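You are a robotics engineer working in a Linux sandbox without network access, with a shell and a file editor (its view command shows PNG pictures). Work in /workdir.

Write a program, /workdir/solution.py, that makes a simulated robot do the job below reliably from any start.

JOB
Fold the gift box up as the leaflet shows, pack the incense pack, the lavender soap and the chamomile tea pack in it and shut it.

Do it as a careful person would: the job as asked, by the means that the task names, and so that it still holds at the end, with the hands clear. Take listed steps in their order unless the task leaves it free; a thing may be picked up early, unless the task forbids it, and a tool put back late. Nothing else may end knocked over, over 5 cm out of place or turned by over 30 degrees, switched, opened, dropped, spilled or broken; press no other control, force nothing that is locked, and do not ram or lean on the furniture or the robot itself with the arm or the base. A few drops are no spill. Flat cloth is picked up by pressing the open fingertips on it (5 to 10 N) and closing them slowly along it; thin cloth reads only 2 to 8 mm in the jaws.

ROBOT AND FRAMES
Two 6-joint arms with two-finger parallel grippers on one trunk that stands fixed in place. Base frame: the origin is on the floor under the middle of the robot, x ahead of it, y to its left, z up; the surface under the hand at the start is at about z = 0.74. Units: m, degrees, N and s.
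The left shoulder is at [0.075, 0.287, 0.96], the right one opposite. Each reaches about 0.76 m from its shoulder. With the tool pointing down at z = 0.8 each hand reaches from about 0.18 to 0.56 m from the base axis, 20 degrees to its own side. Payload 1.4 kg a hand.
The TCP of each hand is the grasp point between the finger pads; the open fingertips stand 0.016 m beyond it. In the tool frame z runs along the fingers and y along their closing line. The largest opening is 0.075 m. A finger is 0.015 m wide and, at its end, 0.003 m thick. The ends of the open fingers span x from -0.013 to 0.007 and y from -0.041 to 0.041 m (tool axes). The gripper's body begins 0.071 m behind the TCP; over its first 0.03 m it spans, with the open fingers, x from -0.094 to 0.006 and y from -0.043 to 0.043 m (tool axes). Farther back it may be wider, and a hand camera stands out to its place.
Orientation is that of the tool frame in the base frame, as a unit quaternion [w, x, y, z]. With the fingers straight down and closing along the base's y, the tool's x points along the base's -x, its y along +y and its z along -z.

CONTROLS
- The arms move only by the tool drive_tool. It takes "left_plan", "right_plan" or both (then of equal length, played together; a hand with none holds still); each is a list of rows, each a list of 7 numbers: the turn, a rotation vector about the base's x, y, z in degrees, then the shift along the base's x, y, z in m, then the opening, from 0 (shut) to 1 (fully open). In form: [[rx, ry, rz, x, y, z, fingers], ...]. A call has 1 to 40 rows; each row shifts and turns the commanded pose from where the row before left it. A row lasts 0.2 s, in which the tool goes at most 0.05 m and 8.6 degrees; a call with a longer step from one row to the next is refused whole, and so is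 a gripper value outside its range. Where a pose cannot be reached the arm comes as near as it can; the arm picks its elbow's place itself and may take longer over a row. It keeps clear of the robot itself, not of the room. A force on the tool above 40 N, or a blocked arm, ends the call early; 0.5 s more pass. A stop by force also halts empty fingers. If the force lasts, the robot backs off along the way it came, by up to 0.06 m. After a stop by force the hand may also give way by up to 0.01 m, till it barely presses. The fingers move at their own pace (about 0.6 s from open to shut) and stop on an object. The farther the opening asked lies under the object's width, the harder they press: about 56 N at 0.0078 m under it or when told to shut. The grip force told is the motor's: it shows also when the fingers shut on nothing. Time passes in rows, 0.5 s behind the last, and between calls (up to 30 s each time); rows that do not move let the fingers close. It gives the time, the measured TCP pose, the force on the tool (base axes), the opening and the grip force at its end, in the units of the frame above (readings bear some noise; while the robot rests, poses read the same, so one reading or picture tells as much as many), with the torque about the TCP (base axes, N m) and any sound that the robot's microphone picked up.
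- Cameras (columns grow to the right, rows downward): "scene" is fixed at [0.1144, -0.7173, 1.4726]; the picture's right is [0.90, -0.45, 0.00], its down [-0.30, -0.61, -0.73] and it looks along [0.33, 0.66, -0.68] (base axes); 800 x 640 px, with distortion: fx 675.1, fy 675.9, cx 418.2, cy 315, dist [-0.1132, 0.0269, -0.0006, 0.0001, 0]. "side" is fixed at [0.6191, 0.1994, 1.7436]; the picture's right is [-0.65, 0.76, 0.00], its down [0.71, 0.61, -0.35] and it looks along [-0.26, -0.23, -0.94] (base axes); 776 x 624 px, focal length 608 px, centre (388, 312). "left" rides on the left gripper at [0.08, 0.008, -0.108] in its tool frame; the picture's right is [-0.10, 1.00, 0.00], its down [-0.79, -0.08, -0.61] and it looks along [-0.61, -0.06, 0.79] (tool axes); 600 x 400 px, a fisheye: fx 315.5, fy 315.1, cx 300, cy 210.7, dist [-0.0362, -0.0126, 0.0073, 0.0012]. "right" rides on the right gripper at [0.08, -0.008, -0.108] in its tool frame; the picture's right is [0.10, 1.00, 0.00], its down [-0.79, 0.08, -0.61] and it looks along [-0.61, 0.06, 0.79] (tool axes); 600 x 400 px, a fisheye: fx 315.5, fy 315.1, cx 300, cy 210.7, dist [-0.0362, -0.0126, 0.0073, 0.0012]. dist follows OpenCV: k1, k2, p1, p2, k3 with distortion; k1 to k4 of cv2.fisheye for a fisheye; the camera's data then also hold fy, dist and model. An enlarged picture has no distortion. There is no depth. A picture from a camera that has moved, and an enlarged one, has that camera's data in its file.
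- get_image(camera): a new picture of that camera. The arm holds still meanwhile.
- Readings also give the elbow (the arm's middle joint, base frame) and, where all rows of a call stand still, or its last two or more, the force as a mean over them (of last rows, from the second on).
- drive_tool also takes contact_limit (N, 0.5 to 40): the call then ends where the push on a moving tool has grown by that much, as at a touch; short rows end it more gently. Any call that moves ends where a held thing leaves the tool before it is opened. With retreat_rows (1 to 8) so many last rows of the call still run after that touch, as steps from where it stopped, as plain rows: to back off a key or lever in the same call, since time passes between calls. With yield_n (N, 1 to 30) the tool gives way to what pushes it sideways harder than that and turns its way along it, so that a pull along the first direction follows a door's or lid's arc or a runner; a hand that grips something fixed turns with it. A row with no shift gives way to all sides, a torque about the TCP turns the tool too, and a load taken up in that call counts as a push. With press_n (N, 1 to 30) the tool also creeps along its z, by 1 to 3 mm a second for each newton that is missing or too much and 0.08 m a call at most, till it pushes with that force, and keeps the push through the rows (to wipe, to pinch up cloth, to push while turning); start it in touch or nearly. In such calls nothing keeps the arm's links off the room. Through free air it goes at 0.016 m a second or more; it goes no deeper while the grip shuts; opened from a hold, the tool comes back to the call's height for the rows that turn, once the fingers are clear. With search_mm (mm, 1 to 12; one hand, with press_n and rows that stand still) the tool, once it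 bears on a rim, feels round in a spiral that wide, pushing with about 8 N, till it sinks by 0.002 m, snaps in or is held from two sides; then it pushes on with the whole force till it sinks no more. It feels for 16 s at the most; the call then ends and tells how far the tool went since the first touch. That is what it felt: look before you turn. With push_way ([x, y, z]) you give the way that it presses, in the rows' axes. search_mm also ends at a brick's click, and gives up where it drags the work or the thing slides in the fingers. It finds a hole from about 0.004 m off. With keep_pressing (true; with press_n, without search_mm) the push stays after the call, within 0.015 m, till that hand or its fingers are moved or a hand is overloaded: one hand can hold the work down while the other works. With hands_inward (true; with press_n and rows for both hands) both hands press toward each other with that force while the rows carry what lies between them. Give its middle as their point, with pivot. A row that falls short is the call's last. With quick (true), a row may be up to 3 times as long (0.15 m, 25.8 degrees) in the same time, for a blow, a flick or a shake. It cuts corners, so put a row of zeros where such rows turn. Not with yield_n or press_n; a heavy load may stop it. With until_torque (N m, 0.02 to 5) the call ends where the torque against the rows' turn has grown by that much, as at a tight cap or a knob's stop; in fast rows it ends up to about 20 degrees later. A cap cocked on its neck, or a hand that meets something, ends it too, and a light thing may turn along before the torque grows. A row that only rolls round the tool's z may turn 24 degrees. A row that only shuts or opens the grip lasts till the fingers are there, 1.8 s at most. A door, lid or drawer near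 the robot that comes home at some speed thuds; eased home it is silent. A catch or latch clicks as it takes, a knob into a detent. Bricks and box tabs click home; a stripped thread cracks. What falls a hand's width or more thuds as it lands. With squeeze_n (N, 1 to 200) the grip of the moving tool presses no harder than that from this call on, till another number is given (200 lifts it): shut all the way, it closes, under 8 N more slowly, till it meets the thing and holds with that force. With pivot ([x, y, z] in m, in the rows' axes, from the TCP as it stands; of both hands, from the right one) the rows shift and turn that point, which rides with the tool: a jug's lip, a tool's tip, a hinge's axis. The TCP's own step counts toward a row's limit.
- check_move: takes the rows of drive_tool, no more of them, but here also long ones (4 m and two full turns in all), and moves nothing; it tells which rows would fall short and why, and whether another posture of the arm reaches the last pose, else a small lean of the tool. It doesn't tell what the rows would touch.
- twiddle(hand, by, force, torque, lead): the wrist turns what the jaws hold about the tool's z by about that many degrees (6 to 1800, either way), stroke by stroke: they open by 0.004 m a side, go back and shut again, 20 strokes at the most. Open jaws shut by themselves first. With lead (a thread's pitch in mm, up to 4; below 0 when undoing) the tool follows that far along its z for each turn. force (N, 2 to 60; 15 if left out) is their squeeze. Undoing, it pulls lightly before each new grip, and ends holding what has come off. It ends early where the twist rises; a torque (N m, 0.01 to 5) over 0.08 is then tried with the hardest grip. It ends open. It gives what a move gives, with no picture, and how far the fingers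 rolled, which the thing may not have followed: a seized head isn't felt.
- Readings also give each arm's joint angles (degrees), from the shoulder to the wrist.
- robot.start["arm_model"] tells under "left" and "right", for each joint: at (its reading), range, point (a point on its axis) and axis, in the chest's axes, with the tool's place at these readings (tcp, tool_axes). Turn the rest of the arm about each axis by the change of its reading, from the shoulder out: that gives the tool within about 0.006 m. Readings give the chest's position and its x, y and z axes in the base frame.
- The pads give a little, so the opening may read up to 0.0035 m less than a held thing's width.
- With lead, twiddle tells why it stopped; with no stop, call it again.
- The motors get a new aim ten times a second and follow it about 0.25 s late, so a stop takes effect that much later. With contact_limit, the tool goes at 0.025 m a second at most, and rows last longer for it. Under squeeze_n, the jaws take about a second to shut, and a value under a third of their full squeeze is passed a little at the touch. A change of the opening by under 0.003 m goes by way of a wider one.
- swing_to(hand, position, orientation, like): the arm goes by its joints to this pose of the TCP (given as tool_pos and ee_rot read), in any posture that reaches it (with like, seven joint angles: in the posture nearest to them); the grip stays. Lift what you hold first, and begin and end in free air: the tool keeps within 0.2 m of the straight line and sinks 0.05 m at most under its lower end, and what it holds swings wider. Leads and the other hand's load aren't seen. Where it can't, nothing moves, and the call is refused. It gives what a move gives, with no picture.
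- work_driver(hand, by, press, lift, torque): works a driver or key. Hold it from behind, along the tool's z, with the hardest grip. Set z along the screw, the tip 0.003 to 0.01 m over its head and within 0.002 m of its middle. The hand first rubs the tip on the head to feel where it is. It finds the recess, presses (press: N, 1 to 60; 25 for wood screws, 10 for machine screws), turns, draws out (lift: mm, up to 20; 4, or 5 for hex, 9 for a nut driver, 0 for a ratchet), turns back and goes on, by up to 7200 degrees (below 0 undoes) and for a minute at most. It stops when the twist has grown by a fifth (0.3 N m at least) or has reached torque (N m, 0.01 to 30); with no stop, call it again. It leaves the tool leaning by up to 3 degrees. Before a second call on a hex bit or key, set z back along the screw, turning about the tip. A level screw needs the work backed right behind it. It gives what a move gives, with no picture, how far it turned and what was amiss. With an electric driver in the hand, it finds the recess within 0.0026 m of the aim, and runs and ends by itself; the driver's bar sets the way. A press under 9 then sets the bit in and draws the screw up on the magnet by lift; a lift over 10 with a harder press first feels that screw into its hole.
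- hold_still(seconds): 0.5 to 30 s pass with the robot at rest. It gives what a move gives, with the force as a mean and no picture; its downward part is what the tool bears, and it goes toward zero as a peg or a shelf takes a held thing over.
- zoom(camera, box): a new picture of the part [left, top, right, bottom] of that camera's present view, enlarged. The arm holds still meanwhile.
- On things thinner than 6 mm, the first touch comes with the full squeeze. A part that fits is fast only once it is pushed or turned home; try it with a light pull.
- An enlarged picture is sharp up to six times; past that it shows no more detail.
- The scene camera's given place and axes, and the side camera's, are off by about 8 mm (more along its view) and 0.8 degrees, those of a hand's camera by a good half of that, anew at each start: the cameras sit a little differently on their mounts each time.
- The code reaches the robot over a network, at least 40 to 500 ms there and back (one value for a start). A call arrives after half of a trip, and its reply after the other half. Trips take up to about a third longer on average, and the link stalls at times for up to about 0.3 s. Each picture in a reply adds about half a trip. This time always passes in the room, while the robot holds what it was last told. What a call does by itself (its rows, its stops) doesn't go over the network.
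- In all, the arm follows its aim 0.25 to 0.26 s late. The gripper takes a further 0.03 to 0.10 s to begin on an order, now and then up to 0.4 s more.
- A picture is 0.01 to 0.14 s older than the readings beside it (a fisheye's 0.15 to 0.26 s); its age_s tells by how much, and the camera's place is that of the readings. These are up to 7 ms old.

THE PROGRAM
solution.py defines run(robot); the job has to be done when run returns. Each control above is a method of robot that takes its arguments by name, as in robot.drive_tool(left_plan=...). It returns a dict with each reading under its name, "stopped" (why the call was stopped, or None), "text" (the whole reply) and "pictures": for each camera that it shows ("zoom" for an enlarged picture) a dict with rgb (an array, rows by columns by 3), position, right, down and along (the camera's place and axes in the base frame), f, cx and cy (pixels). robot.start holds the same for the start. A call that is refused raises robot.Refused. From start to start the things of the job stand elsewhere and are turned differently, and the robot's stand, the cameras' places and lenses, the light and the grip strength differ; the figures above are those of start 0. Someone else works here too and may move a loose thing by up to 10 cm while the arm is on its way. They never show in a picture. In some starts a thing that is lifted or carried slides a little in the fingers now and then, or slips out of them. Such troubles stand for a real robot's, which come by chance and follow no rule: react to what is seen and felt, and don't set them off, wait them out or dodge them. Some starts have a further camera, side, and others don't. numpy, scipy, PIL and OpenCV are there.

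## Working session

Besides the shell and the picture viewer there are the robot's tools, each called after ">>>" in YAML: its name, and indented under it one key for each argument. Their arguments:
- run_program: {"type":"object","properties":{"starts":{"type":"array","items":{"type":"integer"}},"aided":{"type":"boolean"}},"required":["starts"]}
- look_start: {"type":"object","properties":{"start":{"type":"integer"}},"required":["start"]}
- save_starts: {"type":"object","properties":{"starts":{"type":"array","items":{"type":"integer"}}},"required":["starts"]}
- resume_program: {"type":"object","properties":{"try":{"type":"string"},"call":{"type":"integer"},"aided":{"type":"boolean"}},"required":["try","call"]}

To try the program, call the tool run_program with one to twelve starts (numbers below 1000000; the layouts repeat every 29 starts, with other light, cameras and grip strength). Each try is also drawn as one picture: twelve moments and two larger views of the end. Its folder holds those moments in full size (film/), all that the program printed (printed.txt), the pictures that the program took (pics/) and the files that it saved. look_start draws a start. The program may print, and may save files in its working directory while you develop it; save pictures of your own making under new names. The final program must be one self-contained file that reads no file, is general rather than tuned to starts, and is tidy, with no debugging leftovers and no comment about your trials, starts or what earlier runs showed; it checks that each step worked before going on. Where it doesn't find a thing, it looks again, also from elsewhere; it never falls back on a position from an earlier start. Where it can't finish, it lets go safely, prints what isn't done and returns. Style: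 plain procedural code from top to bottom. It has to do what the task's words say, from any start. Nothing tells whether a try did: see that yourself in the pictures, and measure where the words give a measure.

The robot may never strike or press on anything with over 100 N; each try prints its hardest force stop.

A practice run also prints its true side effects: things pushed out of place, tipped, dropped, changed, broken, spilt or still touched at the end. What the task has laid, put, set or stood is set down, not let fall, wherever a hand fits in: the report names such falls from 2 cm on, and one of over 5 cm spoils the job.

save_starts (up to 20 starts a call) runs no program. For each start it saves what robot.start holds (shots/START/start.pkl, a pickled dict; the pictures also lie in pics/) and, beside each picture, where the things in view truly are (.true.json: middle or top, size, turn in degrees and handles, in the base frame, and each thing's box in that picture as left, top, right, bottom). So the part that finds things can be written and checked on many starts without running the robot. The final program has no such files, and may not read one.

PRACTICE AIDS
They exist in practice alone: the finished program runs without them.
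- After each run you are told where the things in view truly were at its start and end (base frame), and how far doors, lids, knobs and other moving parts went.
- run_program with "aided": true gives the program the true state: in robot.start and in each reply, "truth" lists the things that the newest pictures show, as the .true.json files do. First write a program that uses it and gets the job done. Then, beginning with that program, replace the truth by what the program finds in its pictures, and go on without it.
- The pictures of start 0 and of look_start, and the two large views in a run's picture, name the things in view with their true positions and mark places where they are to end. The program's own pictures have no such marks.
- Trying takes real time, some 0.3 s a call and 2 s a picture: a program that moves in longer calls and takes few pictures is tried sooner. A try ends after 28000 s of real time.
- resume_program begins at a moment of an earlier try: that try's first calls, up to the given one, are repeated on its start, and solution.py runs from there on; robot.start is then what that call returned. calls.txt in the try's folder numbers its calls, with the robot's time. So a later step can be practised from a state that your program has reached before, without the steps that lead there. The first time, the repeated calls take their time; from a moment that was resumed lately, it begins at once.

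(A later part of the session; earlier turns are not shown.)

```bash
cd /workdir && ls && wc -l fin/*.py && cat build.sh
```

```text
__pycache__
build.sh
fin
log.pkl
log.txt
mk.sh
pics
runs
shots
solution.py
src
start0
tools
v
w
  162 fin/1_model.py
  320 fin/2_vision.py
  307 fin/3_motion.py
  642 fin/4_box.py
  273 fin/5_items.py
   56 fin/6_run.py
   43 fin/dev.py
 1803 total
#!/bin/bash
cd /workdir
if [ "$1" = final ]; then cat fin/[1-6]*.py | grep -v '#D$' > solution.py; else cat fin/[1-6]*.py fin/dev.py $1 > solution.py; fi
python3 -m py_compile solution.py
run 043: pusher on sides too soft (30 mm lag at 6 N; reached 124; near side missed) -> use pinch-rotate for big creases. Ear push with holder OK (128->74). Drag converges slowly (slips 40%, lag 15 mm). tools/refit.py 043 "[-3]". tools/opt2.py = search helpers using steps.py.
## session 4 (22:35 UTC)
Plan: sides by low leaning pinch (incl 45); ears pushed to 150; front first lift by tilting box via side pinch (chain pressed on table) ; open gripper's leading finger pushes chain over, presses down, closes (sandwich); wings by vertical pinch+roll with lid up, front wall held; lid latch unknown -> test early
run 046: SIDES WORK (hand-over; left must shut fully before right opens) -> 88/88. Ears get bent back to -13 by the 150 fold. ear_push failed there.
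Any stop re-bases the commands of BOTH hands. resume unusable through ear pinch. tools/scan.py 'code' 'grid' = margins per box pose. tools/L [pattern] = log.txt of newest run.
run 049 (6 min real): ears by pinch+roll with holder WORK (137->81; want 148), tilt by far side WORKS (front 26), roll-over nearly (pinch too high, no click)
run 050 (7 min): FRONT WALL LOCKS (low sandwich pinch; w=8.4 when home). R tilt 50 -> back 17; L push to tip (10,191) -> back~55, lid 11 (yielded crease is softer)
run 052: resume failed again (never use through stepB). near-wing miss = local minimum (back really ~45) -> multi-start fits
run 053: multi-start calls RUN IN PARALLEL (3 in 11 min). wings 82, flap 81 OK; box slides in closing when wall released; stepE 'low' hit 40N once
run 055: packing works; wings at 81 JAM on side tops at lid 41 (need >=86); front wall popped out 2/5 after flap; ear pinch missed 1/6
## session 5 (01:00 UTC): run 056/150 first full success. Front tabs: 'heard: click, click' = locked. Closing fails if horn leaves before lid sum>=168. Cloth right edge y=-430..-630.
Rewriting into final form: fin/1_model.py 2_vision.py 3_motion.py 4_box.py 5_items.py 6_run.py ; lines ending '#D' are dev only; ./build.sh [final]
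fin/*.py written (untested) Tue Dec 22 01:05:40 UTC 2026
tools/dry2.py START [skip|retry] = dry run of fin/
tools/V RUN idx.. = overlay of logged views
tools/ed.py: sub(file, old, new, ...) ('a…b' = span)
## session 6 (02:20 UTC..): added crease silhouettes to edge fit (counts x3), ANYWHERE wide look, per-hand bias calibrate(), wide drag spots, stroke_inner_wall, shove, carry_in with put-back, ROOM checks. MOVE="{'inc':(x,y,yaw)}" env for dry2.
run 059 (aided): 4,7,8,13 OK; 2 (box moved by other to 284,19 -> can't follow path), 6 (soap near plate), 10 (ear) failed
session 7 (04:00): deeper first ear try, by_edge toggle, lookouts 185/-115
065 was an unaided diagnostic that crashed (KeyError) - always use aided for diagnostics
run 068 (aided): 2,6,14-19 all OK (way_in planner, packing yaw 12)
run 069 (aided): 32-34,36-42 OK; 29 (blank fits), 30 (tea not seen) FAILED on colours
```

```bash
cd /workdir && cat fin/1_model.py fin/2_vision.py
```

```text
"""Folds the gift box up from its flat blank, packs the three things in it and shuts it.

Lengths are in mm, angles in degrees. The box frame has its origin on the table under the middle of the box's floor,
X across the box and away from the robot, Y toward the lid and Z up. The steps are written for a lid that lies to the
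robot's left; where it lies to the right, all readings, pictures and orders are mirrored.
"""
import re
from collections import namedtuple
from contextlib import suppress
from itertools import product
from types import SimpleNamespace

import cv2
import numpy as np
from scipy.ndimage import maximum_filter1d
from scipy.optimize import least_squares, minimize
from scipy.spatial.transform import Rotation

TABLE = 740.0
CARD = 2.8
X, Y, Z = np.eye(3)
SIDE = {'left': 1, 'right': -1}
ITEMS = {'incense pack': (130, 30, 20), 'lavender soap': (75, 46, 20), 'chamomile tea pack': (80, 50, 21)}

Pose = namedtuple('Pose', 'p R grip')

link = SimpleNamespace()
arms = {hand: SimpleNamespace() for hand in SIDE}
box = SimpleNamespace()
items = {}


class Mishap(Exception):
    """A step did not go as planned."""


def check(condition, complaint):
    if not condition:
        raise Mishap(complaint)


# ---------------------------------------------------------------- geometry

def turn(vector):
    """Rotation matrix of a rotation vector in degrees."""
    return cv2.Rodrigues(np.radians(np.array(vector, float)))[0]


def turn_of(R):
    return np.degrees(Rotation.from_matrix(R).as_rotvec())


def norm(v):
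    return np.linalg.norm(v, axis=-1)


def unit(v):
    return v / (norm(v)[..., None] + 1e-9)


def heading(v):
    return np.degrees(np.arctan2(v[1], v[0]))


def both_halves(half):
    """An outline that is symmetric in X, from its half at X > 0."""
    return half + [(-x, y) for x, y in half[::-1]]


def blank_panels():
    """name: (parent, a point on the crease, the axis about which it folds up, its outline in the flat blank).
    The names that end in + lie at X > 0, those in - at X < 0."""
    panels = {
        'floor': (None, (0, 0), Z, both_halves([(91.6, -81.5), (91.6, 81.5)])),
        'front': ('floor', (0, -81.5), -X, both_halves([(93, -131), (93, -81.5)])),
        'top': ('front', (0, -129.6), -X, both_halves([(89, -136.5), (89, -129.6)])),
        'inner': ('top', (0, -136.5), -X, both_halves([(86.3, -183.3), (89, -136.5)])),
        'back': ('floor', (0, 81.5), X, both_halves([(91.4, 81.5), (91.4, 130.8)])),
        'lid': ('back', (0, 129.6), X, both_halves([(88.2, 129.6), (88.2, 284)])),
        'flap': ('lid', (0, 282.5), X, both_halves([(82.5, 282.5), (71, 324)])),
    }
    for s in (1, -1):
        side = named('side', s)
        for name, parent, point, axis, outline in (
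                ('side', 'floor', (91.6, 0), -s * Y, [(91.6, -79), (139.8, -79), (139.8, 79), (91.6, 79)]),
                ('ear', side, (0, -78.3), -X, [(95, -78.3), (95, -138.7), (128.2, -138.7), (138, -118), (138, -78.3)]),
                ('rear', side, (0, 78.3), X, [(95, 78.3), (138, 78.3), (138, 114.5), (128.1, 134.4), (95, 134.4)]),
                ('tab', 'inner', (0, 0), Z, [(33, -183.3), (33, -186.3), (68, -186.3), (68, -183.3)]),
                ('wing', 'lid', (87.2, 0), -s * Y, [(87.2, 136.5), (96, 138.4), (103.6, 143.2), (116.6, 159.4),
                                                    (127.5, 180.5), (127.5, 262), (87.2, 277)])):
            panels[named(name, s)] = (parent, (s * point[0], point[1]), axis, [(s * x, y) for x, y in outline][::s])
    return panels


def named(kind, s):
    return kind + ('+' if s > 0 else '-')


PANELS = blank_panels()


def panel_frames(angles):
    """For each panel (R, t), which carry a point of the flat blank to its place in the box frame."""
    frames = {None: (np.eye(3), CARD / 2 * Z)}
    for name, (parent, point, axis, _) in PANELS.items():
        R, t = frames[parent]
        fold, point = turn(axis * angles.get(name, 0)), np.array([*point, 0.0])
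        frames[name] = (R @ fold, t + R @ (point - fold @ point))
    return frames


def stacked_frames(angles):
    frames = panel_frames(angles)
    return np.array([frames[name][0] for name in PANELS]), np.array([frames[name][1] for name in PANELS])


def points_round(outline, spacing):
    """Points along a closed outline, with its corners."""
    corners = np.array(outline, float)
    return np.vstack([np.linspace(a, b, int(norm(b - a) / spacing) + 1, endpoint=False)
                      for a, b in zip(corners, np.roll(corners, -1, 0))])


def cuboid(size, centre, yaw):
    rim = points_round(both_halves([(size[0] / 2, -size[1] / 2), (size[0] / 2, size[1] / 2)]), 45)
    return np.vstack([np.c_[rim, np.full(len(rim), z)] for z in (-size[2] / 2, size[2] / 2)]) @ turn(yaw * Z).T + centre


def shoulder(hand):
    return np.array([60.0, 300 * SIDE[hand], 960])


def joint_margin(hand, pose):
    """How far (degrees) the arm's tightest joint stays from its limit at this pose (base frame); below 0 out of reach."""
    wrist = pose.p - pose.R @ [44, 0, 166.3] - shoulder(hand)
    swing = turn(heading(wrist) * Z)
    along = swing.T @ pose.R[:, 2]
    pitch, lean = np.degrees([np.arctan2(-along[0], -along[2]), np.arcsin(along[1])])
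    reach = swing.T @ wrist - 20 * X + turn(pitch * Y) @ (74 * Z)
    upper, fore = 264, np.hypot(245, 60)
    cosine = (reach @ reach - upper ** 2 - fore ** 2) / (2 * upper * fore)
    if cosine > 1:
        return upper + fore - norm(reach) - 12
    bend = np.arccos(max(cosine, -1))
    lift = np.degrees(np.arctan2(reach[0], reach[2]) - np.arctan2(fore * np.sin(bend), upper + fore * np.cos(bend)))
    elbow = np.degrees(bend - np.arctan2(245, 60))
    roll = heading((swing @ turn(pitch * Y) @ turn(lean * X)).T @ -pose.R[:, 0])
    return min(88 - abs(lift), 85 - abs(elbow), 88 - abs(pitch - lift - elbow + 90), 88 - abs(lean), 118 - abs(roll),
               np.degrees(bend) - 12)


def hand_balls(pose):
    """The hand's bulk as balls round the camera, the motor, the fingers and their sliders: their centres and radii."""
    fingers = [(x, s * (y + pose.grip / 2), z, 14) for s in (1, -1) for x, y, z in ((-12, -5, -5), (-84, 10, -58), (-7, 10, -62))]
    balls = np.array([(82, 0, -120, 30), (-44, 0, -100, 45), *fingers])
    return pose.p + balls[:, :3] @ pose.R.T, balls[:, 3]


def at_ease(hand, pose, above=45):
    """Whether the arm reaches this pose (base frame) and so much room above it, clear of the robot's own stand."""
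    centres, radii = hand_balls(pose)
    return (centres[:, 0] - radii).min() > 177 and min(joint_margin(hand, shifted(pose, up * Z)) for up in (0, above)) > 6


# ---------------------------------------------------------------- reading pictures

# log(red / green) and log(blue / green), in deep shadow, in fair light and overexposed: at these levels of green
LEVELS = (30, 100, 250)
COLOURS = {'grey': ((0.22, -0.26), (0.11, -0.07), (0.01, -0.05)),
           'cloth': ((-0.05, -0.38), (-0.12, -0.23), (-0.25, -0.2)),
           'card': ((0.46, -0.76), (0.26, -0.43), (0.06, -0.26)),
           'dark wood': ((0.65, -0.05),) * 3,
           'incense pack': ((1.02, -0.58), (0.68, -0.44), (0.38, -0.3)),
           'lavender soap': ((0.26, 0.2), (0.18, 0.2), (0.09, 0.07)),
           'chamomile tea pack': ((0.35, -1.7), (0.24, -1.35), (0, -0.62))}


def project(view, P):
    """Pixels of points given in the fisheye camera's own axes."""
    r = np.hypot(P[..., 0], P[..., 1]) + 1e-9
    t = np.arctan2(r, P[..., 2])
    k = np.polyval([*view.dist[::-1], 1], np.minimum(t * t, 2)) * t / r
    return k[..., None] * P[..., :2] * view.focal + view.centre


def pixels(view, P):
    """Pixels of points in the base frame."""
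    return project(view, (P - view.eye) @ view.axes)


def sample(image, uv):
    uv = uv.astype(np.float32)
    return cv2.remap(image, uv[..., 0], uv[..., 1], cv2.INTER_LINEAR, borderMode=cv2.BORDER_REPLICATE)


def cover(shape, outlines):
    """A mask of the convex hulls of these sets of pixels."""
    mask = np.zeros(shape[:2], np.uint8)
    for uv in outlines:
        cv2.fillConvexPoly(mask, cv2.convexHull((16 * uv).astype(np.int32)), 1, shift=4)
    return mask


def own_hand(view, mount, width):
    """The pixels that the camera's own hand hides."""
    finger = ([(6.5, 0, 16), (-5.5, 0, 16), (6.5, 3, 16), (6.5, 7, -11), (-34, 0, -11), (-34, 7, -11)],
              [(6.5, 0, -11), (6.5, 7, -11), (-34, 0, -11), (-58, 0, -33), (6.5, 16, -33), (6.5, 0, -33)],
              [(6.5, 0, -33), (6.5, 16, -33), (-58, 0, -33), (-98, 0, -45), (6.5, 26, -58), (-98, 26, -58), (6.5, 0, -76)])
    parts = [np.array(part) * [1, s, 1] + s * width / 2 * Y for part in finger for s in (1, -1)]
    parts.append(np.array([(x, y, z) for x in (6, -94) for y in (-62, -30, 0, 30, 62) for z in (-60, -90)]))
    mask = cover(view.rgb.shape, [project(view, (part - mount[0]) @ mount[1]) for part in parts])
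    mask[[0, -1]] = mask[:, [0, -1]] = 1
    return cv2.dilate(mask, np.ones((9, 9), np.uint8))


def off_colour(rgb, name):
    """How far each pixel lies off this colour, as it looks at the pixel's brightness."""
    usual = np.array([np.interp(np.arange(256), LEVELS, ratio) for ratio in zip(*COLOURS[name])], np.float32).T
    return np.log((rgb[..., ::2] + 4) / (rgb[..., 1:2] + 4)) - usual[rgb[..., 1].astype(np.uint8)]


def colour_cast(rgb):
    """How far the cloth in this picture lies off its usual colour, as far as a cast can explain it."""
    off = off_colour(rgb, 'cloth')
    cloth = off[(norm(off) < 0.17) & (rgb[..., 1] > 40)]
    return np.clip(np.median(cloth, 0), -0.1, 0.1) if len(cloth) > 10000 else np.zeros(2)


def sort_colours(view):
    """For each colour a mask of the pixels that are nearest to it. The soap's white label counts as soap."""
    rgb = cv2.GaussianBlur(view.rgb, (0, 0), 0.7)
    nearest = np.argmin([norm(off_colour(rgb, name)) for name in COLOURS], 0).astype(np.uint8)
    nearest[rgb.max(2) < 22] = 0
    kinds = list(COLOURS)
    soap = kinds.index('lavender soap')
    nearest[(nearest == soap) & (rgb[..., 2] < 55)] = 0
    nearest[view.hidden > 0] = 0
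    rims = cv2.morphologyEx(np.uint8(nearest == soap), cv2.MORPH_CLOSE, np.ones((3, 3), np.uint8))
    for rim in cv2.findContours(rims, cv2.RETR_EXTERNAL, cv2.CHAIN_APPROX_SIMPLE)[0]:
        cv2.fillConvexPoly(nearest, cv2.convexHull(rim), soap)
    return {name: np.float32((nearest == k) & (view.hidden == 0)) for k, name in enumerate(kinds)}


def climb(score, start, steps):
    """The local maximum of the score, and its place."""
    simplex = np.vstack([np.zeros(len(steps)), np.eye(len(steps))])
    result = minimize(lambda x: -score(start + x * steps), simplex[0], method='Nelder-Mead',
                      options=dict(initial_simplex=simplex, xatol=0.04, fatol=np.inf))
    return -result.fun, start + result.x * steps


def calibrate_mount(view, mount, width):
    """The camera's true place and axes on the tool, from where the open fingertips show against card."""
    corners = np.array([(-20, 0, 2.6), (-5.5, 0, 16), (6.5, 0, 16), (6.5, 2.3, 16), (6.5, 6.0, -5)])
    rim = np.vstack([np.linspace(a, b, n, endpoint=False) for a, b, n in zip(corners, corners[1:], (14, 12, 4, 24))])
    place, axes = mount
    tint = view.rgb[..., 0] - view.rgb[..., 2]
    steps = np.arange(-20, 20.1, 0.25)
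    shifts = np.stack(np.meshgrid(steps, steps), -1).reshape(-1, 1, 2)
    tips, seen = [], []
    for s in (1, -1):
        P = rim * [1, s, 1] + s * (width / 2 + 0.7) * Y
        uv = project(view, (P - place) @ axes)
        out = unit(np.gradient(uv, axis=0))[:, ::-1] * [s, -s]
        contrast = (sample(tint, uv + shifts + out) - sample(tint, uv + shifts - out)).mean(1)
        link.note('contrast', contrast.max().round(1), shifts[contrast.argmax(), 0])  #D
        check(contrast.max() > 10, 'a fingertip does not show against the card')
        tips.append(P[22:34].mean(0))
        seen.append(project(view, (tips[-1] - place) @ axes) + shifts[contrast.argmax(), 0])

    def misfit(x):
        return np.r_[(project(view, (tips - place - x[:3]) @ turn(x[3:]) @ axes) - seen).ravel() / 0.3, x[:3] / 4, x[3:] / 0.3]
    x = least_squares(misfit, np.zeros(6)).x
    return place + x[:3], turn(-x[3:]) @ axes


# ---------------------------------------------------------------- the box in a picture: roughly, by its silhouette

RIMS = [points_round(outline, 50) for _, _, _, outline in PANELS.values()]
RIM_PANEL = np.repeat(np.arange(len(RIMS)), [len(rim) for rim in RIMS])


def panel_rims(angles, rims=RIMS):
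    return [rim @ R[:, :2].T + t for rim, R, t in zip(rims, *stacked_frames(angles))]


def silhouette(view, rims, origin, axes):
    """The box's mask in the picture, at a quarter of its size."""
    P = (np.vstack(rims) @ axes.T + origin - view.eye) @ view.axes
    uv, ahead = project(view, P) / 4 - 0.375, P[:, 2] > -20
    return cover(view.evidence.shape, [uv[part] for part in (RIM_PANEL == np.arange(len(rims))[:, None]) & ahead if part.any()])


def card_evidence(view):
    masks = view.colours
    evidence = masks['card'] - masks['cloth'] - 0.3 * (masks['grey'] + masks['incense pack'])
    return cv2.resize(evidence, None, fx=0.25, fy=0.25, interpolation=cv2.INTER_AREA)


def overlap(views, rims, origin, axes):
    return sum((view.evidence * silhouette(view, rims, origin, axes)).sum() for view in views)


def likely_places(views, angles, origin, axes, xs, ys, twists):
    """The two places at which the box covers most card, out of these shifts and twists from the given place."""
    rims = panel_rims(angles)
    places = [(origin + [x, y, 0], axes @ turn(twist * Z)) for x, y, twist in product(xs, ys, twists)]
    return sorted(places, key=lambda place: -overlap(views, rims, *place))[:2]


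def fit_silhouette(views, origin, axes, angles, free, slack):
    """Moves the box, and the creases in `free` (name: expected error), till it covers most card and least cloth.
    slack: the expected error of its place and of its turn. Gives the score and the new origin, axes and angles."""
    sigma = np.array([slack[0], slack[0], slack[1], *free.values()], float)

    def state(x):
        return (origin + [x[0], x[1], 0], axes @ turn(x[2] * Z),
                {**angles, **{name: angles.get(name, 0) + change for name, change in zip(free, x[3:])}})

    def score(x):
        o, B, a = state(x)
        return overlap(views, panel_rims(a), o, B) - 6 * (x / sigma) @ (x / sigma)
    best, x = climb(score, np.zeros(len(sigma)), sigma)
    return (best, *state(x))


# ---------------------------------------------------------------- the box in a picture: finely, by its edges

def panel_edges():
    """Points along the panels' edges: their panel, whether they lie on a crease, their place, direction and outward normal."""
    outlines = [np.float32(panel[3]) for panel in PANELS.values()]
    rows = []
    for k, outline in enumerate(outlines):
        for a, b in zip(outline, np.roll(outline, -1, 0)):
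            along = unit(b - a)
            out = along[::-1] * [1, -1]
            count = max(1, int(norm(b - a) / 6))
            for point in a + (np.arange(count)[:, None] + 0.5) / count * (b - a):
                crease = any(cv2.pointPolygonTest(other, tuple(point + 0.5 * out), False) > 0 for other in outlines)
                rows.append([k, crease, *point, 0, *along, 0, *out, 0])
    rows = np.array(rows)
    return rows[:, 0].astype(int), rows[:, 1] > 0, rows[:, 2:5], rows[:, 5:8], rows[:, 8:11]


EDGE_PANEL, EDGE_CREASE, EDGE_POINT, EDGE_ALONG, EDGE_OUT = panel_edges()


def carried(R, P):
    return np.einsum('nij,nj->ni', R, P)


def panels_on_rays(Rs, ts, eye, P):
    """Whether another panel lies in front of each edge point P, and whether one lies behind it, seen from the eye."""
    before, behind = np.zeros((2, len(P)), bool)
    for k, (R, t, panel) in enumerate(zip(Rs, ts, PANELS.values())):
        a, b = (eye - t) @ R, (P - t) @ R
        corners = np.array(panel[3])
        sides = np.roll(corners, -1, 0) - corners
        for level in (-CARD / 2, CARD / 2):
            f = (a[2] - level) / (a[2] - b[:, 2] + 1e-9)
            d = (a + f[:, None] * (b - a))[:, None, :2] - corners
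            hit = (sides[:, 0] * d[..., 1] - sides[:, 1] * d[..., 0] >= 0).all(1) & (EDGE_PANEL != k) & (f > 0)
            before |= hit & (f < 1)
            behind |= hit & (f >= 1)
    return before, behind


def visible_edges(view, eye, axes, angles):
    """The edge points in view: their panel, place in the flat blank, pixel, outward direction, and if card lies behind.
    A crease counts only where it is part of the box's silhouette."""
    Rs, ts = stacked_frames(angles)
    R, t = Rs[EDGE_PANEL], ts[EDGE_PANEL]
    sight = carried(R.transpose(0, 2, 1), eye - t) - EDGE_POINT
    flat = EDGE_POINT + np.where(EDGE_CREASE, -1, np.sign(sight[:, 2]))[:, None] * Z * CARD / 2
    P = carried(R, flat) + t
    away = unit(np.cross(EDGE_ALONG, sight))
    away = carried(R, away * np.sign((away * EDGE_OUT).sum(1))[:, None])
    uv = project(view, (P - eye) @ axes)
    out = unit(project(view, (P + carried(R, EDGE_ALONG) - eye) @ axes) - uv)[:, ::-1] * [1, -1]
    out *= np.sign(((project(view, (P + away - eye) @ axes) - uv) * out).sum(1))[:, None]
    hidden = panels_on_rays(Rs, ts, eye, P - 0.7 * away)[0]
    crowded = np.logical_or(*panels_on_rays(Rs, ts, eye, P + 1.2 * away))
    keep = ~np.where(EDGE_CREASE, crowded, hidden) & ((P - eye) @ axes[:, 2] > 20) & (uv > 4).all(1) & (uv < np.array(view.rgb.shape[1::-1]) - 5).all(1)
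    return EDGE_PANEL[keep], flat[keep], uv[keep], out[keep], crowded[keep]


def find_edges(view, uv, out, reach):
    """How far along `out` the picture shows card ending, and how plainly."""
    steps = np.arange(-reach - 3, reach + 3.1, 0.5)
    line = uv[:, None] + steps[:, None] * out[:, None]
    red, green, _ = np.moveaxis(sample(view.rgb, line), 2, 0)
    brown = (red - green) / (red + green + 25) / 0.13
    dark = 0.6 - red[:, 9:-3] / (red[:, :-12] + 1)
    plain = np.clip(np.minimum(brown[:, :-12] - 0.2, np.maximum(-brown[:, 12:] - 0.1, dark)) * 4, 0, 1)
    slope = ((red - green)[:, 5:-7] - (red - green)[:, 7:-5]) / (red[:, :-12] + 20)
    score = slope * plain * (sample(view.hidden, line)[:, 6:-6] == 0) * np.exp(-0.5 * (steps[6:-6] / reach) ** 2)
    k = np.clip(score.argmax(1), 1, score.shape[1] - 2)
    a, b, c = (slope[np.arange(len(k)), k + j] for j in (-1, 0, 1))
    fine = np.clip((a - c) / (2 * (a - 2 * b + c) - 1e-9), -1, 1)
    return steps[6:-6][k] + fine / 2, np.clip(score.max(1) / 0.04, 0, 1)


def fit_edges(view, origin, axes, angles, free, slack, start):
    """Fits the camera's pose in the box frame, and the creases in `free`, to the card's edges in the picture, beginning
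    at `start` (origin, axes, angles). Gives the number of edge points that agree, the camera's place and axes, the angles."""
    eye, pivot = axes.T @ (view.eye - origin), axes.T @ (view.tool - origin)
    sigma = np.array([slack[0], slack[0], 3, 2, 2, slack[1], *free.values()], float)
    x = np.r_[start[1].T @ (view.tool - start[0]) - pivot, turn_of(start[1].T @ axes),
              [start[2].get(name, 0) - angles.get(name, 0) for name in free]]

    def state(x):
        R = turn(x[3:6])
        return (R @ (eye - pivot) + pivot + x[:3], R @ axes.T @ view.axes,
                {**angles, **{name: angles.get(name, 0) + change for name, change in zip(free, x[6:])}})

    def misfit(x):
        e, A, a = state(x)
        Rs, ts = stacked_frames(a)
        return (project(view, (carried(Rs[panel], flat) + ts[panel] - e) @ A) * out).sum(1) - goal
    for reach in (16, 10, 5, 3):
        panel, flat, uv, out, crowded = visible_edges(view, *state(x))
        if len(panel) < 10:
            return (0, *state(x))
        offset, weight = find_edges(view, uv, out, reach)
        weight *= ~crowded | (reach < 6)
        goal = (uv * out).sum(1) + offset
        J = np.array([misfit(x + d) - misfit(x - d) for d in np.eye(len(x)) * 0.05]).T / 0.1
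        for scale in np.geomspace(reach, max(reach / 8, 0.5), 6):
            r = misfit(x)
            w = weight / (1 + (r / scale) ** 2) ** 2 / (2 + scale ** 2)
            x = x - np.linalg.solve(J.T @ (J * w[:, None]) + np.diag(sigma ** -2), J.T @ (w * r) + x / sigma ** 2)
    return (int(((weight > 0.5) & (abs(misfit(x)) < 1.2)).sum()), *state(x))


def fit_box(view, places, guesses, free, slack):
    """The best fit from these places and guesses of the angles: its score, the agreeing edge points, the camera's place
    and axes in the box frame, the angles, and the share of the box's silhouette that the picture shows to be cloth."""
    starts = [(places[0], guesses[0], (*places[0], guesses[0]))]
    starts += [(place, guess, fit_silhouette([view], *place, guess, free, slack)[1:]) for place, guess in product(places, guesses)]
    fits = []
    for place, guess, start in starts:
        count, eye, A, angles = fit_edges(view, *place, guess, free, slack, start)
        B = view.axes @ A.T
        inside = view.evidence[silhouette(view, panel_rims(angles), view.eye - B @ eye, B) > 0]
        bare = (inside < -0.9).sum() / max((abs(inside) > 0.9).sum(), 1)
        fits.append(SimpleNamespace(score=count + inside.sum() / 15, count=count, eye=eye, axes=A, angles=angles, bare=bare))
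    return max(fits, key=lambda fit: fit.score)


# ---------------------------------------------------------------- the things to pack in a picture

def fit_item(view, name, centre, yaw, give):
    """Fits the thing's silhouette to its colour; its height may change by about `give`."""
    masks, size = view.colours, np.array(ITEMS[name])
    evidence = masks[name] - masks['cloth'] - 0.6 * masks['card']

    def outline(x, size):
        return cover(evidence.shape, [pixels(view, cuboid(size, x[:3], x[3]))])

    def score(x):
        return float(np.vdot(evidence, outline(x, size))) / area - 0.004 * ((x[2] - centre[2]) / give) ** 2
    area = max(outline(np.r_[centre, yaw], size).sum(), 1)
    x = climb(score, np.r_[centre, yaw], np.array([12, 12, give, 25]))[1]
    inside = outline(x, size) > 0
    ring = (outline(x, size + [40, 40, 10]) > 0) & ~inside
    free = (masks['cloth'] + masks['card'] - 4 * masks[name])[ring].sum() / max(ring.sum(), 1)
    quality = max(evidence[inside].sum(), 0) / max(inside.sum(), 300) * max(free, 0) ** 2
    return SimpleNamespace(centre=x[:3], yaw=x[3], quality=quality)


def spot_item(view, name, give=0.1):
    """The likeliest place of the thing in this picture, or None."""
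    blobs = cv2.morphologyEx(view.colours[name].astype(np.uint8), cv2.MORPH_CLOSE, np.ones((7, 7), np.uint8))
    _, _, stats, middles = cv2.connectedComponentsWithStats(blobs)
    grid = np.mgrid[130:800:5, -750:750:5, TABLE + 10:TABLE + 11].reshape(3, -1).T
    uv = pixels(view, grid)
    fits = []
    for k in np.argsort(-stats[1:, 4])[:6] + 1:
        miss = norm(uv - middles[k])
        if stats[k, 4] > 40 and miss.min() < 10:
            fits += [fit_item(view, name, grid[miss.argmin()], yaw, give) for yaw in (0, 60, 120)]
    return max((fit for fit in fits if fit.quality > 0.08), key=lambda fit: fit.quality, default=None)
```

```bash
cd /workdir && cat fin/3_motion.py
```

```text
# ---------------------------------------------------------------- talking to the robot

HIGH = TABLE + 245
ANYWHERE = (20, 6)


def real(hand):
    """The robot's own name for this hand."""
    return hand if link.mirror > 0 else {'left': 'right', 'right': 'left'}[hand]


def reflection():
    return np.diag([1.0, link.mirror, 1.0])


def reading(reply, hand):
    w, x, y, z = reply[real(hand) + '_ee_rot']
    M = reflection()
    return Pose(M @ reply[real(hand) + '_tool_pos'] * 1000, M @ Rotation.from_quat([x, y, z, w]).as_matrix() @ M,
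                reply[real(hand) + '_grip_width'] * 1000)


def take_stock(mirror):
    """Sets the arms' state up from the latest readings, plain (1) or mirrored (-1). A hand truly lies off its reading
    by a shift and a turn: `bias` is their usual size, `error` what the latest look showed."""
    link.mirror = mirror
    for hand, arm in arms.items():
        arm.read = arm.command = reading(link.reply, hand)
        arm.error = arm.bias = (np.zeros(3), np.eye(3))
        arm.cast = None
        tool, camera = reading(link.robot.start, hand), link.robot.start['pictures'][real(hand)]
        axes = reflection() @ np.array([camera['right'], camera['down'], camera['along']]).T * [mirror, 1, 1]
        arm.mount = (tool.R.T @ (reflection() @ camera['position'] * 1000 - tool.p),
                     tool.R.T @ Rotation.from_matrix(axes).as_matrix())


def ask(control, **arguments):
    """Calls one of the robot's controls, and counts the clicks that it hears."""
    try:
        reply = getattr(link.robot, control)(**arguments)
    except link.robot.Refused as refusal:
        raise Mishap(f'the robot refused a call ({refusal})')
    link.clicks += sum(line.count('click') for line in reply['text'].split('\n') if line.startswith('heard'))
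    dev_called(reply)  #D
    return reply


def call(control, **arguments):
    link.reply = ask(control, **arguments)
    for hand, arm in arms.items():
        arm.read = reading(link.reply, hand)
    return link.reply


def wait(seconds):
    call('hold_still', seconds=float(seconds))


def picture(hand):
    """A new picture of this hand's camera once the arm is at rest, with its colours sorted and its place as well as it
    is known."""
    arm = arms[hand]
    for _ in range(5):
        before = arm.read.p
        wait(0.5)
        if norm(arm.read.p - before) < 3:
            break
    camera = ask('get_image', camera=real(hand))['pictures'][real(hand)]
    rgb = cv2.GaussianBlur(camera['rgb'][:, ::link.mirror].astype(np.float32), (0, 0), 0.7)
    if arm.cast is None:
        arm.cast = colour_cast(rgb)
    p, R = arm.read.p + arm.error[0], arm.error[1] @ arm.read.R
    view = SimpleNamespace(rgb=np.float32(np.minimum(rgb / np.exp(np.insert(arm.cast, 1, 0)), 255)), dist=camera['dist'],
                           focal=np.array([camera['f'], camera['fy']]), tool=p, eye=p + R @ arm.mount[0], axes=R @ arm.mount[1],
                           centre=np.array([camera['cx'] if link.mirror > 0 else rgb.shape[1] - 1 - camera['cx'], camera['cy']]))
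    view.hidden = own_hand(view, arm.mount, arm.read.grip)
    view.colours = sort_colours(view)
    view.evidence = card_evidence(view)
    dev_view(hand, view)  #D
    return view


# ---------------------------------------------------------------- poses

def aim(yaw, pitch=0, roll=0):
    """Tool axes with the fingers down and the camera's side toward `yaw`. The fingers then swing toward the camera's
    side by `pitch`, and along their closing line by `roll`."""
    return turn(yaw * Z) @ np.diag([1.0, -1, -1]) @ turn(pitch * Y) @ turn(-roll * X)


def tip_at(point, R, grip=0, finger=0):
    """The pose that puts the end of one finger's pad (1 or -1), or the middle between both (0), at this point."""
    return Pose(np.array(point, float) - R @ [0, finger * grip / 2, 16], R, grip)


def tip_of(pose):
    return pose.p + 16 * pose.R[:, 2]


def shifted(pose, shift, grip=None):
    return Pose(pose.p + shift, pose.R, pose.grip if grip is None else grip)


def backed(pose, distance):
    return shifted(pose, -distance * pose.R[:, 2])


def swung(pose, point, vector):
    R = turn(vector)
    return Pose(point + R @ (pose.p - point), R @ pose.R, pose.grip)


def to_box(pose):
    return Pose(box.axes.T @ (pose.p - box.origin), box.axes.T @ pose.R, pose.grip)


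def to_base(pose):
    return Pose(box.origin + box.axes @ pose.p, box.axes @ pose.R, pose.grip)


def corrected(hand, pose):
    """A pose in the arm's own terms, as it truly lies in the box frame."""
    shift, R = arms[hand].error
    return to_box(Pose(pose.p + shift, R @ pose.R, pose.grip))


def measured(hand):
    return corrected(hand, arms[hand].read)


def commanded(hand):
    return corrected(hand, arms[hand].command)


def sink(hand, point, force):
    """How far the command must lie below this point of the box frame for the soft arm to press on it with that force."""
    return force * norm((box.origin + box.axes @ point - shoulder(hand))[:2]) ** 2 / 1.05e5


# ---------------------------------------------------------------- moving

def between(a, b, speed=30, spin=7):
    shift, vector = b.p - a.p, turn_of(b.R @ a.R.T)
    count = int(max(1, np.ceil(norm(shift) / speed - 1e-6), np.ceil(norm(vector) / spin - 1e-6)))
    return [Pose(a.p + shift * f, turn(vector * f) @ a.R, a.grip + (b.grip - a.grip) * f if b.grip else 0)
            for f in np.arange(1, count + 1) / count]


def row(a, b):
    M = reflection()
    return [*map(float, M @ turn_of(b.R @ a.R.T) * link.mirror), *map(float, M @ (b.p - a.p) / 1000), float(min(b.grip / 75, 1))]


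def drive(paths, jolts=0, **options):
    """Plays the hands' paths, one pose a row. A call that breaks off harmlessly is taken up again, and so many
    stops by force as `jolts` allows."""
    breaks = 0
    while any(paths.values()):
        count = min(40, max(map(len, paths.values())))
        plans = {}
        for hand, path in paths.items():
            path += [path[-1] if path else arms[hand].command] * (count - len(path))
            plans[real(hand) + '_plan'] = [row(a, b) for a, b in zip([arms[hand].command] + path, path[:count])]
        reply = call('drive_tool', **plans, **options)
        stop = reply['stopped'] or ''
        short = [hand for hand in paths if re.search(f'^{real(hand)}.*reach', reply['text'], re.MULTILINE)]
        stopped_row = re.search(r'row (\d+)', stop)
        done = min(int(stopped_row[1]), count) if stopped_row else count
        for hand, arm in arms.items():
            if hand in paths:
                arm.command, paths[hand] = paths[hand][done - 1], paths[hand][done:]
            if stop or hand in short:
                goal, arm.command = arm.command, arm.read._replace(grip=arm.command.grip)
                if hand in paths and (stop or paths[hand] or norm(goal.p - arm.read.p) > (15 if breaks else 6)):
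                    paths[hand] = between(arm.command, goal) + paths[hand] + [(paths[hand] or [goal])[-1]]
        breaks += bool(stop or short)
        jolts -= bool(stop) and 'left the tool' not in stop
        check(jolts >= 0, 'the arm met something')
        check(breaks < 4, 'the arm cannot follow its path')


def move(speed=30, spin=7, linger=1, **ways):
    """Takes each hand that is named through its poses, which are given in the box frame."""
    paths = {}
    for hand, poses in ways.items():
        path, (shift, R) = [arms[hand].command], arms[hand].error
        for pose in map(to_base, poses):
            path += between(path[-1], Pose(pose.p - shift, R.T @ pose.R, pose.grip), speed, spin)
        paths[hand] = path[1:] + path[-1:] * linger
    drive(paths)


def go(hand, *poses, **pace):
    move(**{hand: poses}, **pace)


def nudge(hand, shift, **pace):
    go(hand, shifted(commanded(hand), shift), **pace)


def jaws(hand, opening, squeeze=200):
    """Opens or shuts the fingers, and gives the width at which they stand."""
    drive({hand: [arms[hand].command._replace(grip=opening)] * (3 if opening else 5)}, jolts=2, squeeze_n=squeeze)
    dev_state('jaws', hand)  #D
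    return arms[hand].read.grip


def settle(hand, pose, near, rounds=3):
    """Corrects the command until the soft arm has truly come to this pose."""
    for _ in range(rounds):
        now, command = measured(hand), commanded(hand)
        shift, R = pose.p - now.p, pose.R @ now.R.T
        if norm(shift) < near and norm(turn_of(R)) < 1:
            return
        go(hand, Pose(command.p + shift, R @ command.R, pose.grip))


def within_reach(hand, pose):
    """This pose (base frame), moved toward or away from the shoulder, or else also set upright, as far as the arm needs it."""
    out = (pose.p - shoulder(hand)) * [1, 1, 0]
    steps = sorted((step for step in range(-400, 200, 10) if norm(out) + step > 220), key=abs)
    poses = (Pose(pose.p + step * unit(out), R, pose.grip) for R in (pose.R, aim(heading(pose.R[:, 0]), -10)) for step in steps)
    return next((near for near in poses if joint_margin(hand, near) > 8), pose)


def travel(hand, goal):
    """To a pose (box frame) over the top of everything; the wrist turns by way of its middle position."""
    arms[hand].error = arms[hand].bias
    start, end = (within_reach(hand, pose._replace(p=np.r_[pose.p[:2], max(pose.p[2], HIGH)]))
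                  for pose in (arms[hand].command, to_base(goal)))
    middle = (start.p + end.p) / 2
    middle = within_reach(hand, Pose(middle, aim(heading(shoulder(hand) - middle)), goal.grip))
    go(hand, *map(to_box, (start, middle, end)), goal, spin=8)


def rest_pose(hand):
    return to_box(Pose(np.array([290.0, 330 * SIDE[hand], HIGH]), aim(180), 75))


def let_go():
    """Opens the fingers, draws them off whatever they touch and takes both hands up out of the way."""
    for hand, arm in arms.items():
        arm.error = arm.bias
        if arm.command.grip < 30 and arm.read.grip > 1:
            jaws(hand, min(arm.read.grip + 16, 75))
    for hand in sorted(SIDE, key=lambda hand: -arms[hand].read.p[2]):
        if arms[hand].read.p[2] < HIGH - 20:
            with suppress(Mishap):
                go(hand, backed(measured(hand)._replace(grip=arms[hand].command.grip), 60), speed=15)
        travel(hand, rest_pose(hand))


# ---------------------------------------------------------------- keeping track of the box

def look(hand, free=None, slack=(8, 3), moved=False, guesses=(), least=20):
    """Measures the box, and the creases in `free`, with this hand's camera. What differs from the expected is put down
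    to the arm's error or, if the box may have `moved`, to the box. `guesses` are other states it may be in.
    `slack` is the expected error of its place and turn; at `least` so many points of its edges must agree."""
    arm = arms[hand]
    view, places = picture(hand), [(box.origin, box.axes)]
    if slack == ANYWHERE:
        places += likely_places([view], box.angles, *places[0], range(-100, 101, 25), range(-100, 101, 25), range(-24, 25, 12))
    fit = fit_box(view, places, [box.angles] + [{**box.angles, **guess} for guess in guesses], free or {}, slack)
    dev_fit(hand, fit, free, slack, guesses)  #D
    check(fit.count >= least and fit.bare < 0.3, 'the box is not as it was thought to be')
    box.angles = fit.angles
    R = fit.axes @ arm.mount[1].T
    p = fit.eye - R @ arm.mount[0]
    if moved:
        box.axes = turn(turn_of(arm.bias[1] @ arm.read.R @ R.T)[2] * Z)
        box.origin = np.r_[(arm.read.p - box.axes @ p)[:2], TABLE]
    arm.error = (box.origin + box.axes @ p - arm.read.p, box.axes @ R @ arm.read.R.T)


def other_angles(name, angles):
    """After a mishap, a crease may stand at any of these angles."""
    return [{name: angle} for angle in angles] if link.attempt else []


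def survey():
    """Four pictures of the table from high up, from other places at each attempt."""
    views, aside = [], (0, 40, -40, 70)[link.attempt % 4]
    for arm in arms.values():
        arm.error = arm.bias
    for x, y, outward, pitch in ((360, 290, -60, 8), (320, 240, 25, 0)):
        move(**{hand: [to_box(Pose(np.array([x, s * (y + aside), HIGH]), aim(180 + s * outward, pitch), 0))]
                for hand, s in SIDE.items()}, spin=8, linger=3)
        views += [picture(hand) for hand in SIDE]
    move(**{hand: [rest_pose(hand)] for hand in SIDE})
    return views


def find_box(views, yaws, spread, guesses=({},)):
    """Searches the whole table for the box, turned by one of these angles give or take `spread`, in one of these states."""
    free = {'back': 12, 'lid': 8} if box.angles.get('back', 0) > 10 else {}
    fits = []
    for yaw, guess in product(yaws, guesses):
        angles = {**box.angles, **guess}
        for place in likely_places(views, angles, TABLE * Z, turn(yaw * Z), range(220, 550, 40), range(-280, 281, 40),
                                   range(-spread, spread + 1, 15)):
            state = fit_silhouette(views, *place, angles, free, (30, 10))[1:]
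            fits.append((sum(fit_box(view, [state[:2]], state[2:], {}, (25, 5)).score for view in views), state))
    score, (box.origin, box.axes, box.angles) = max(fits, key=lambda fit: fit[0])
    link.note('find_box', [round(fit[0]) for fit in fits], dev_box())  #D
    check(score > 80, 'the box is not to be seen')
```

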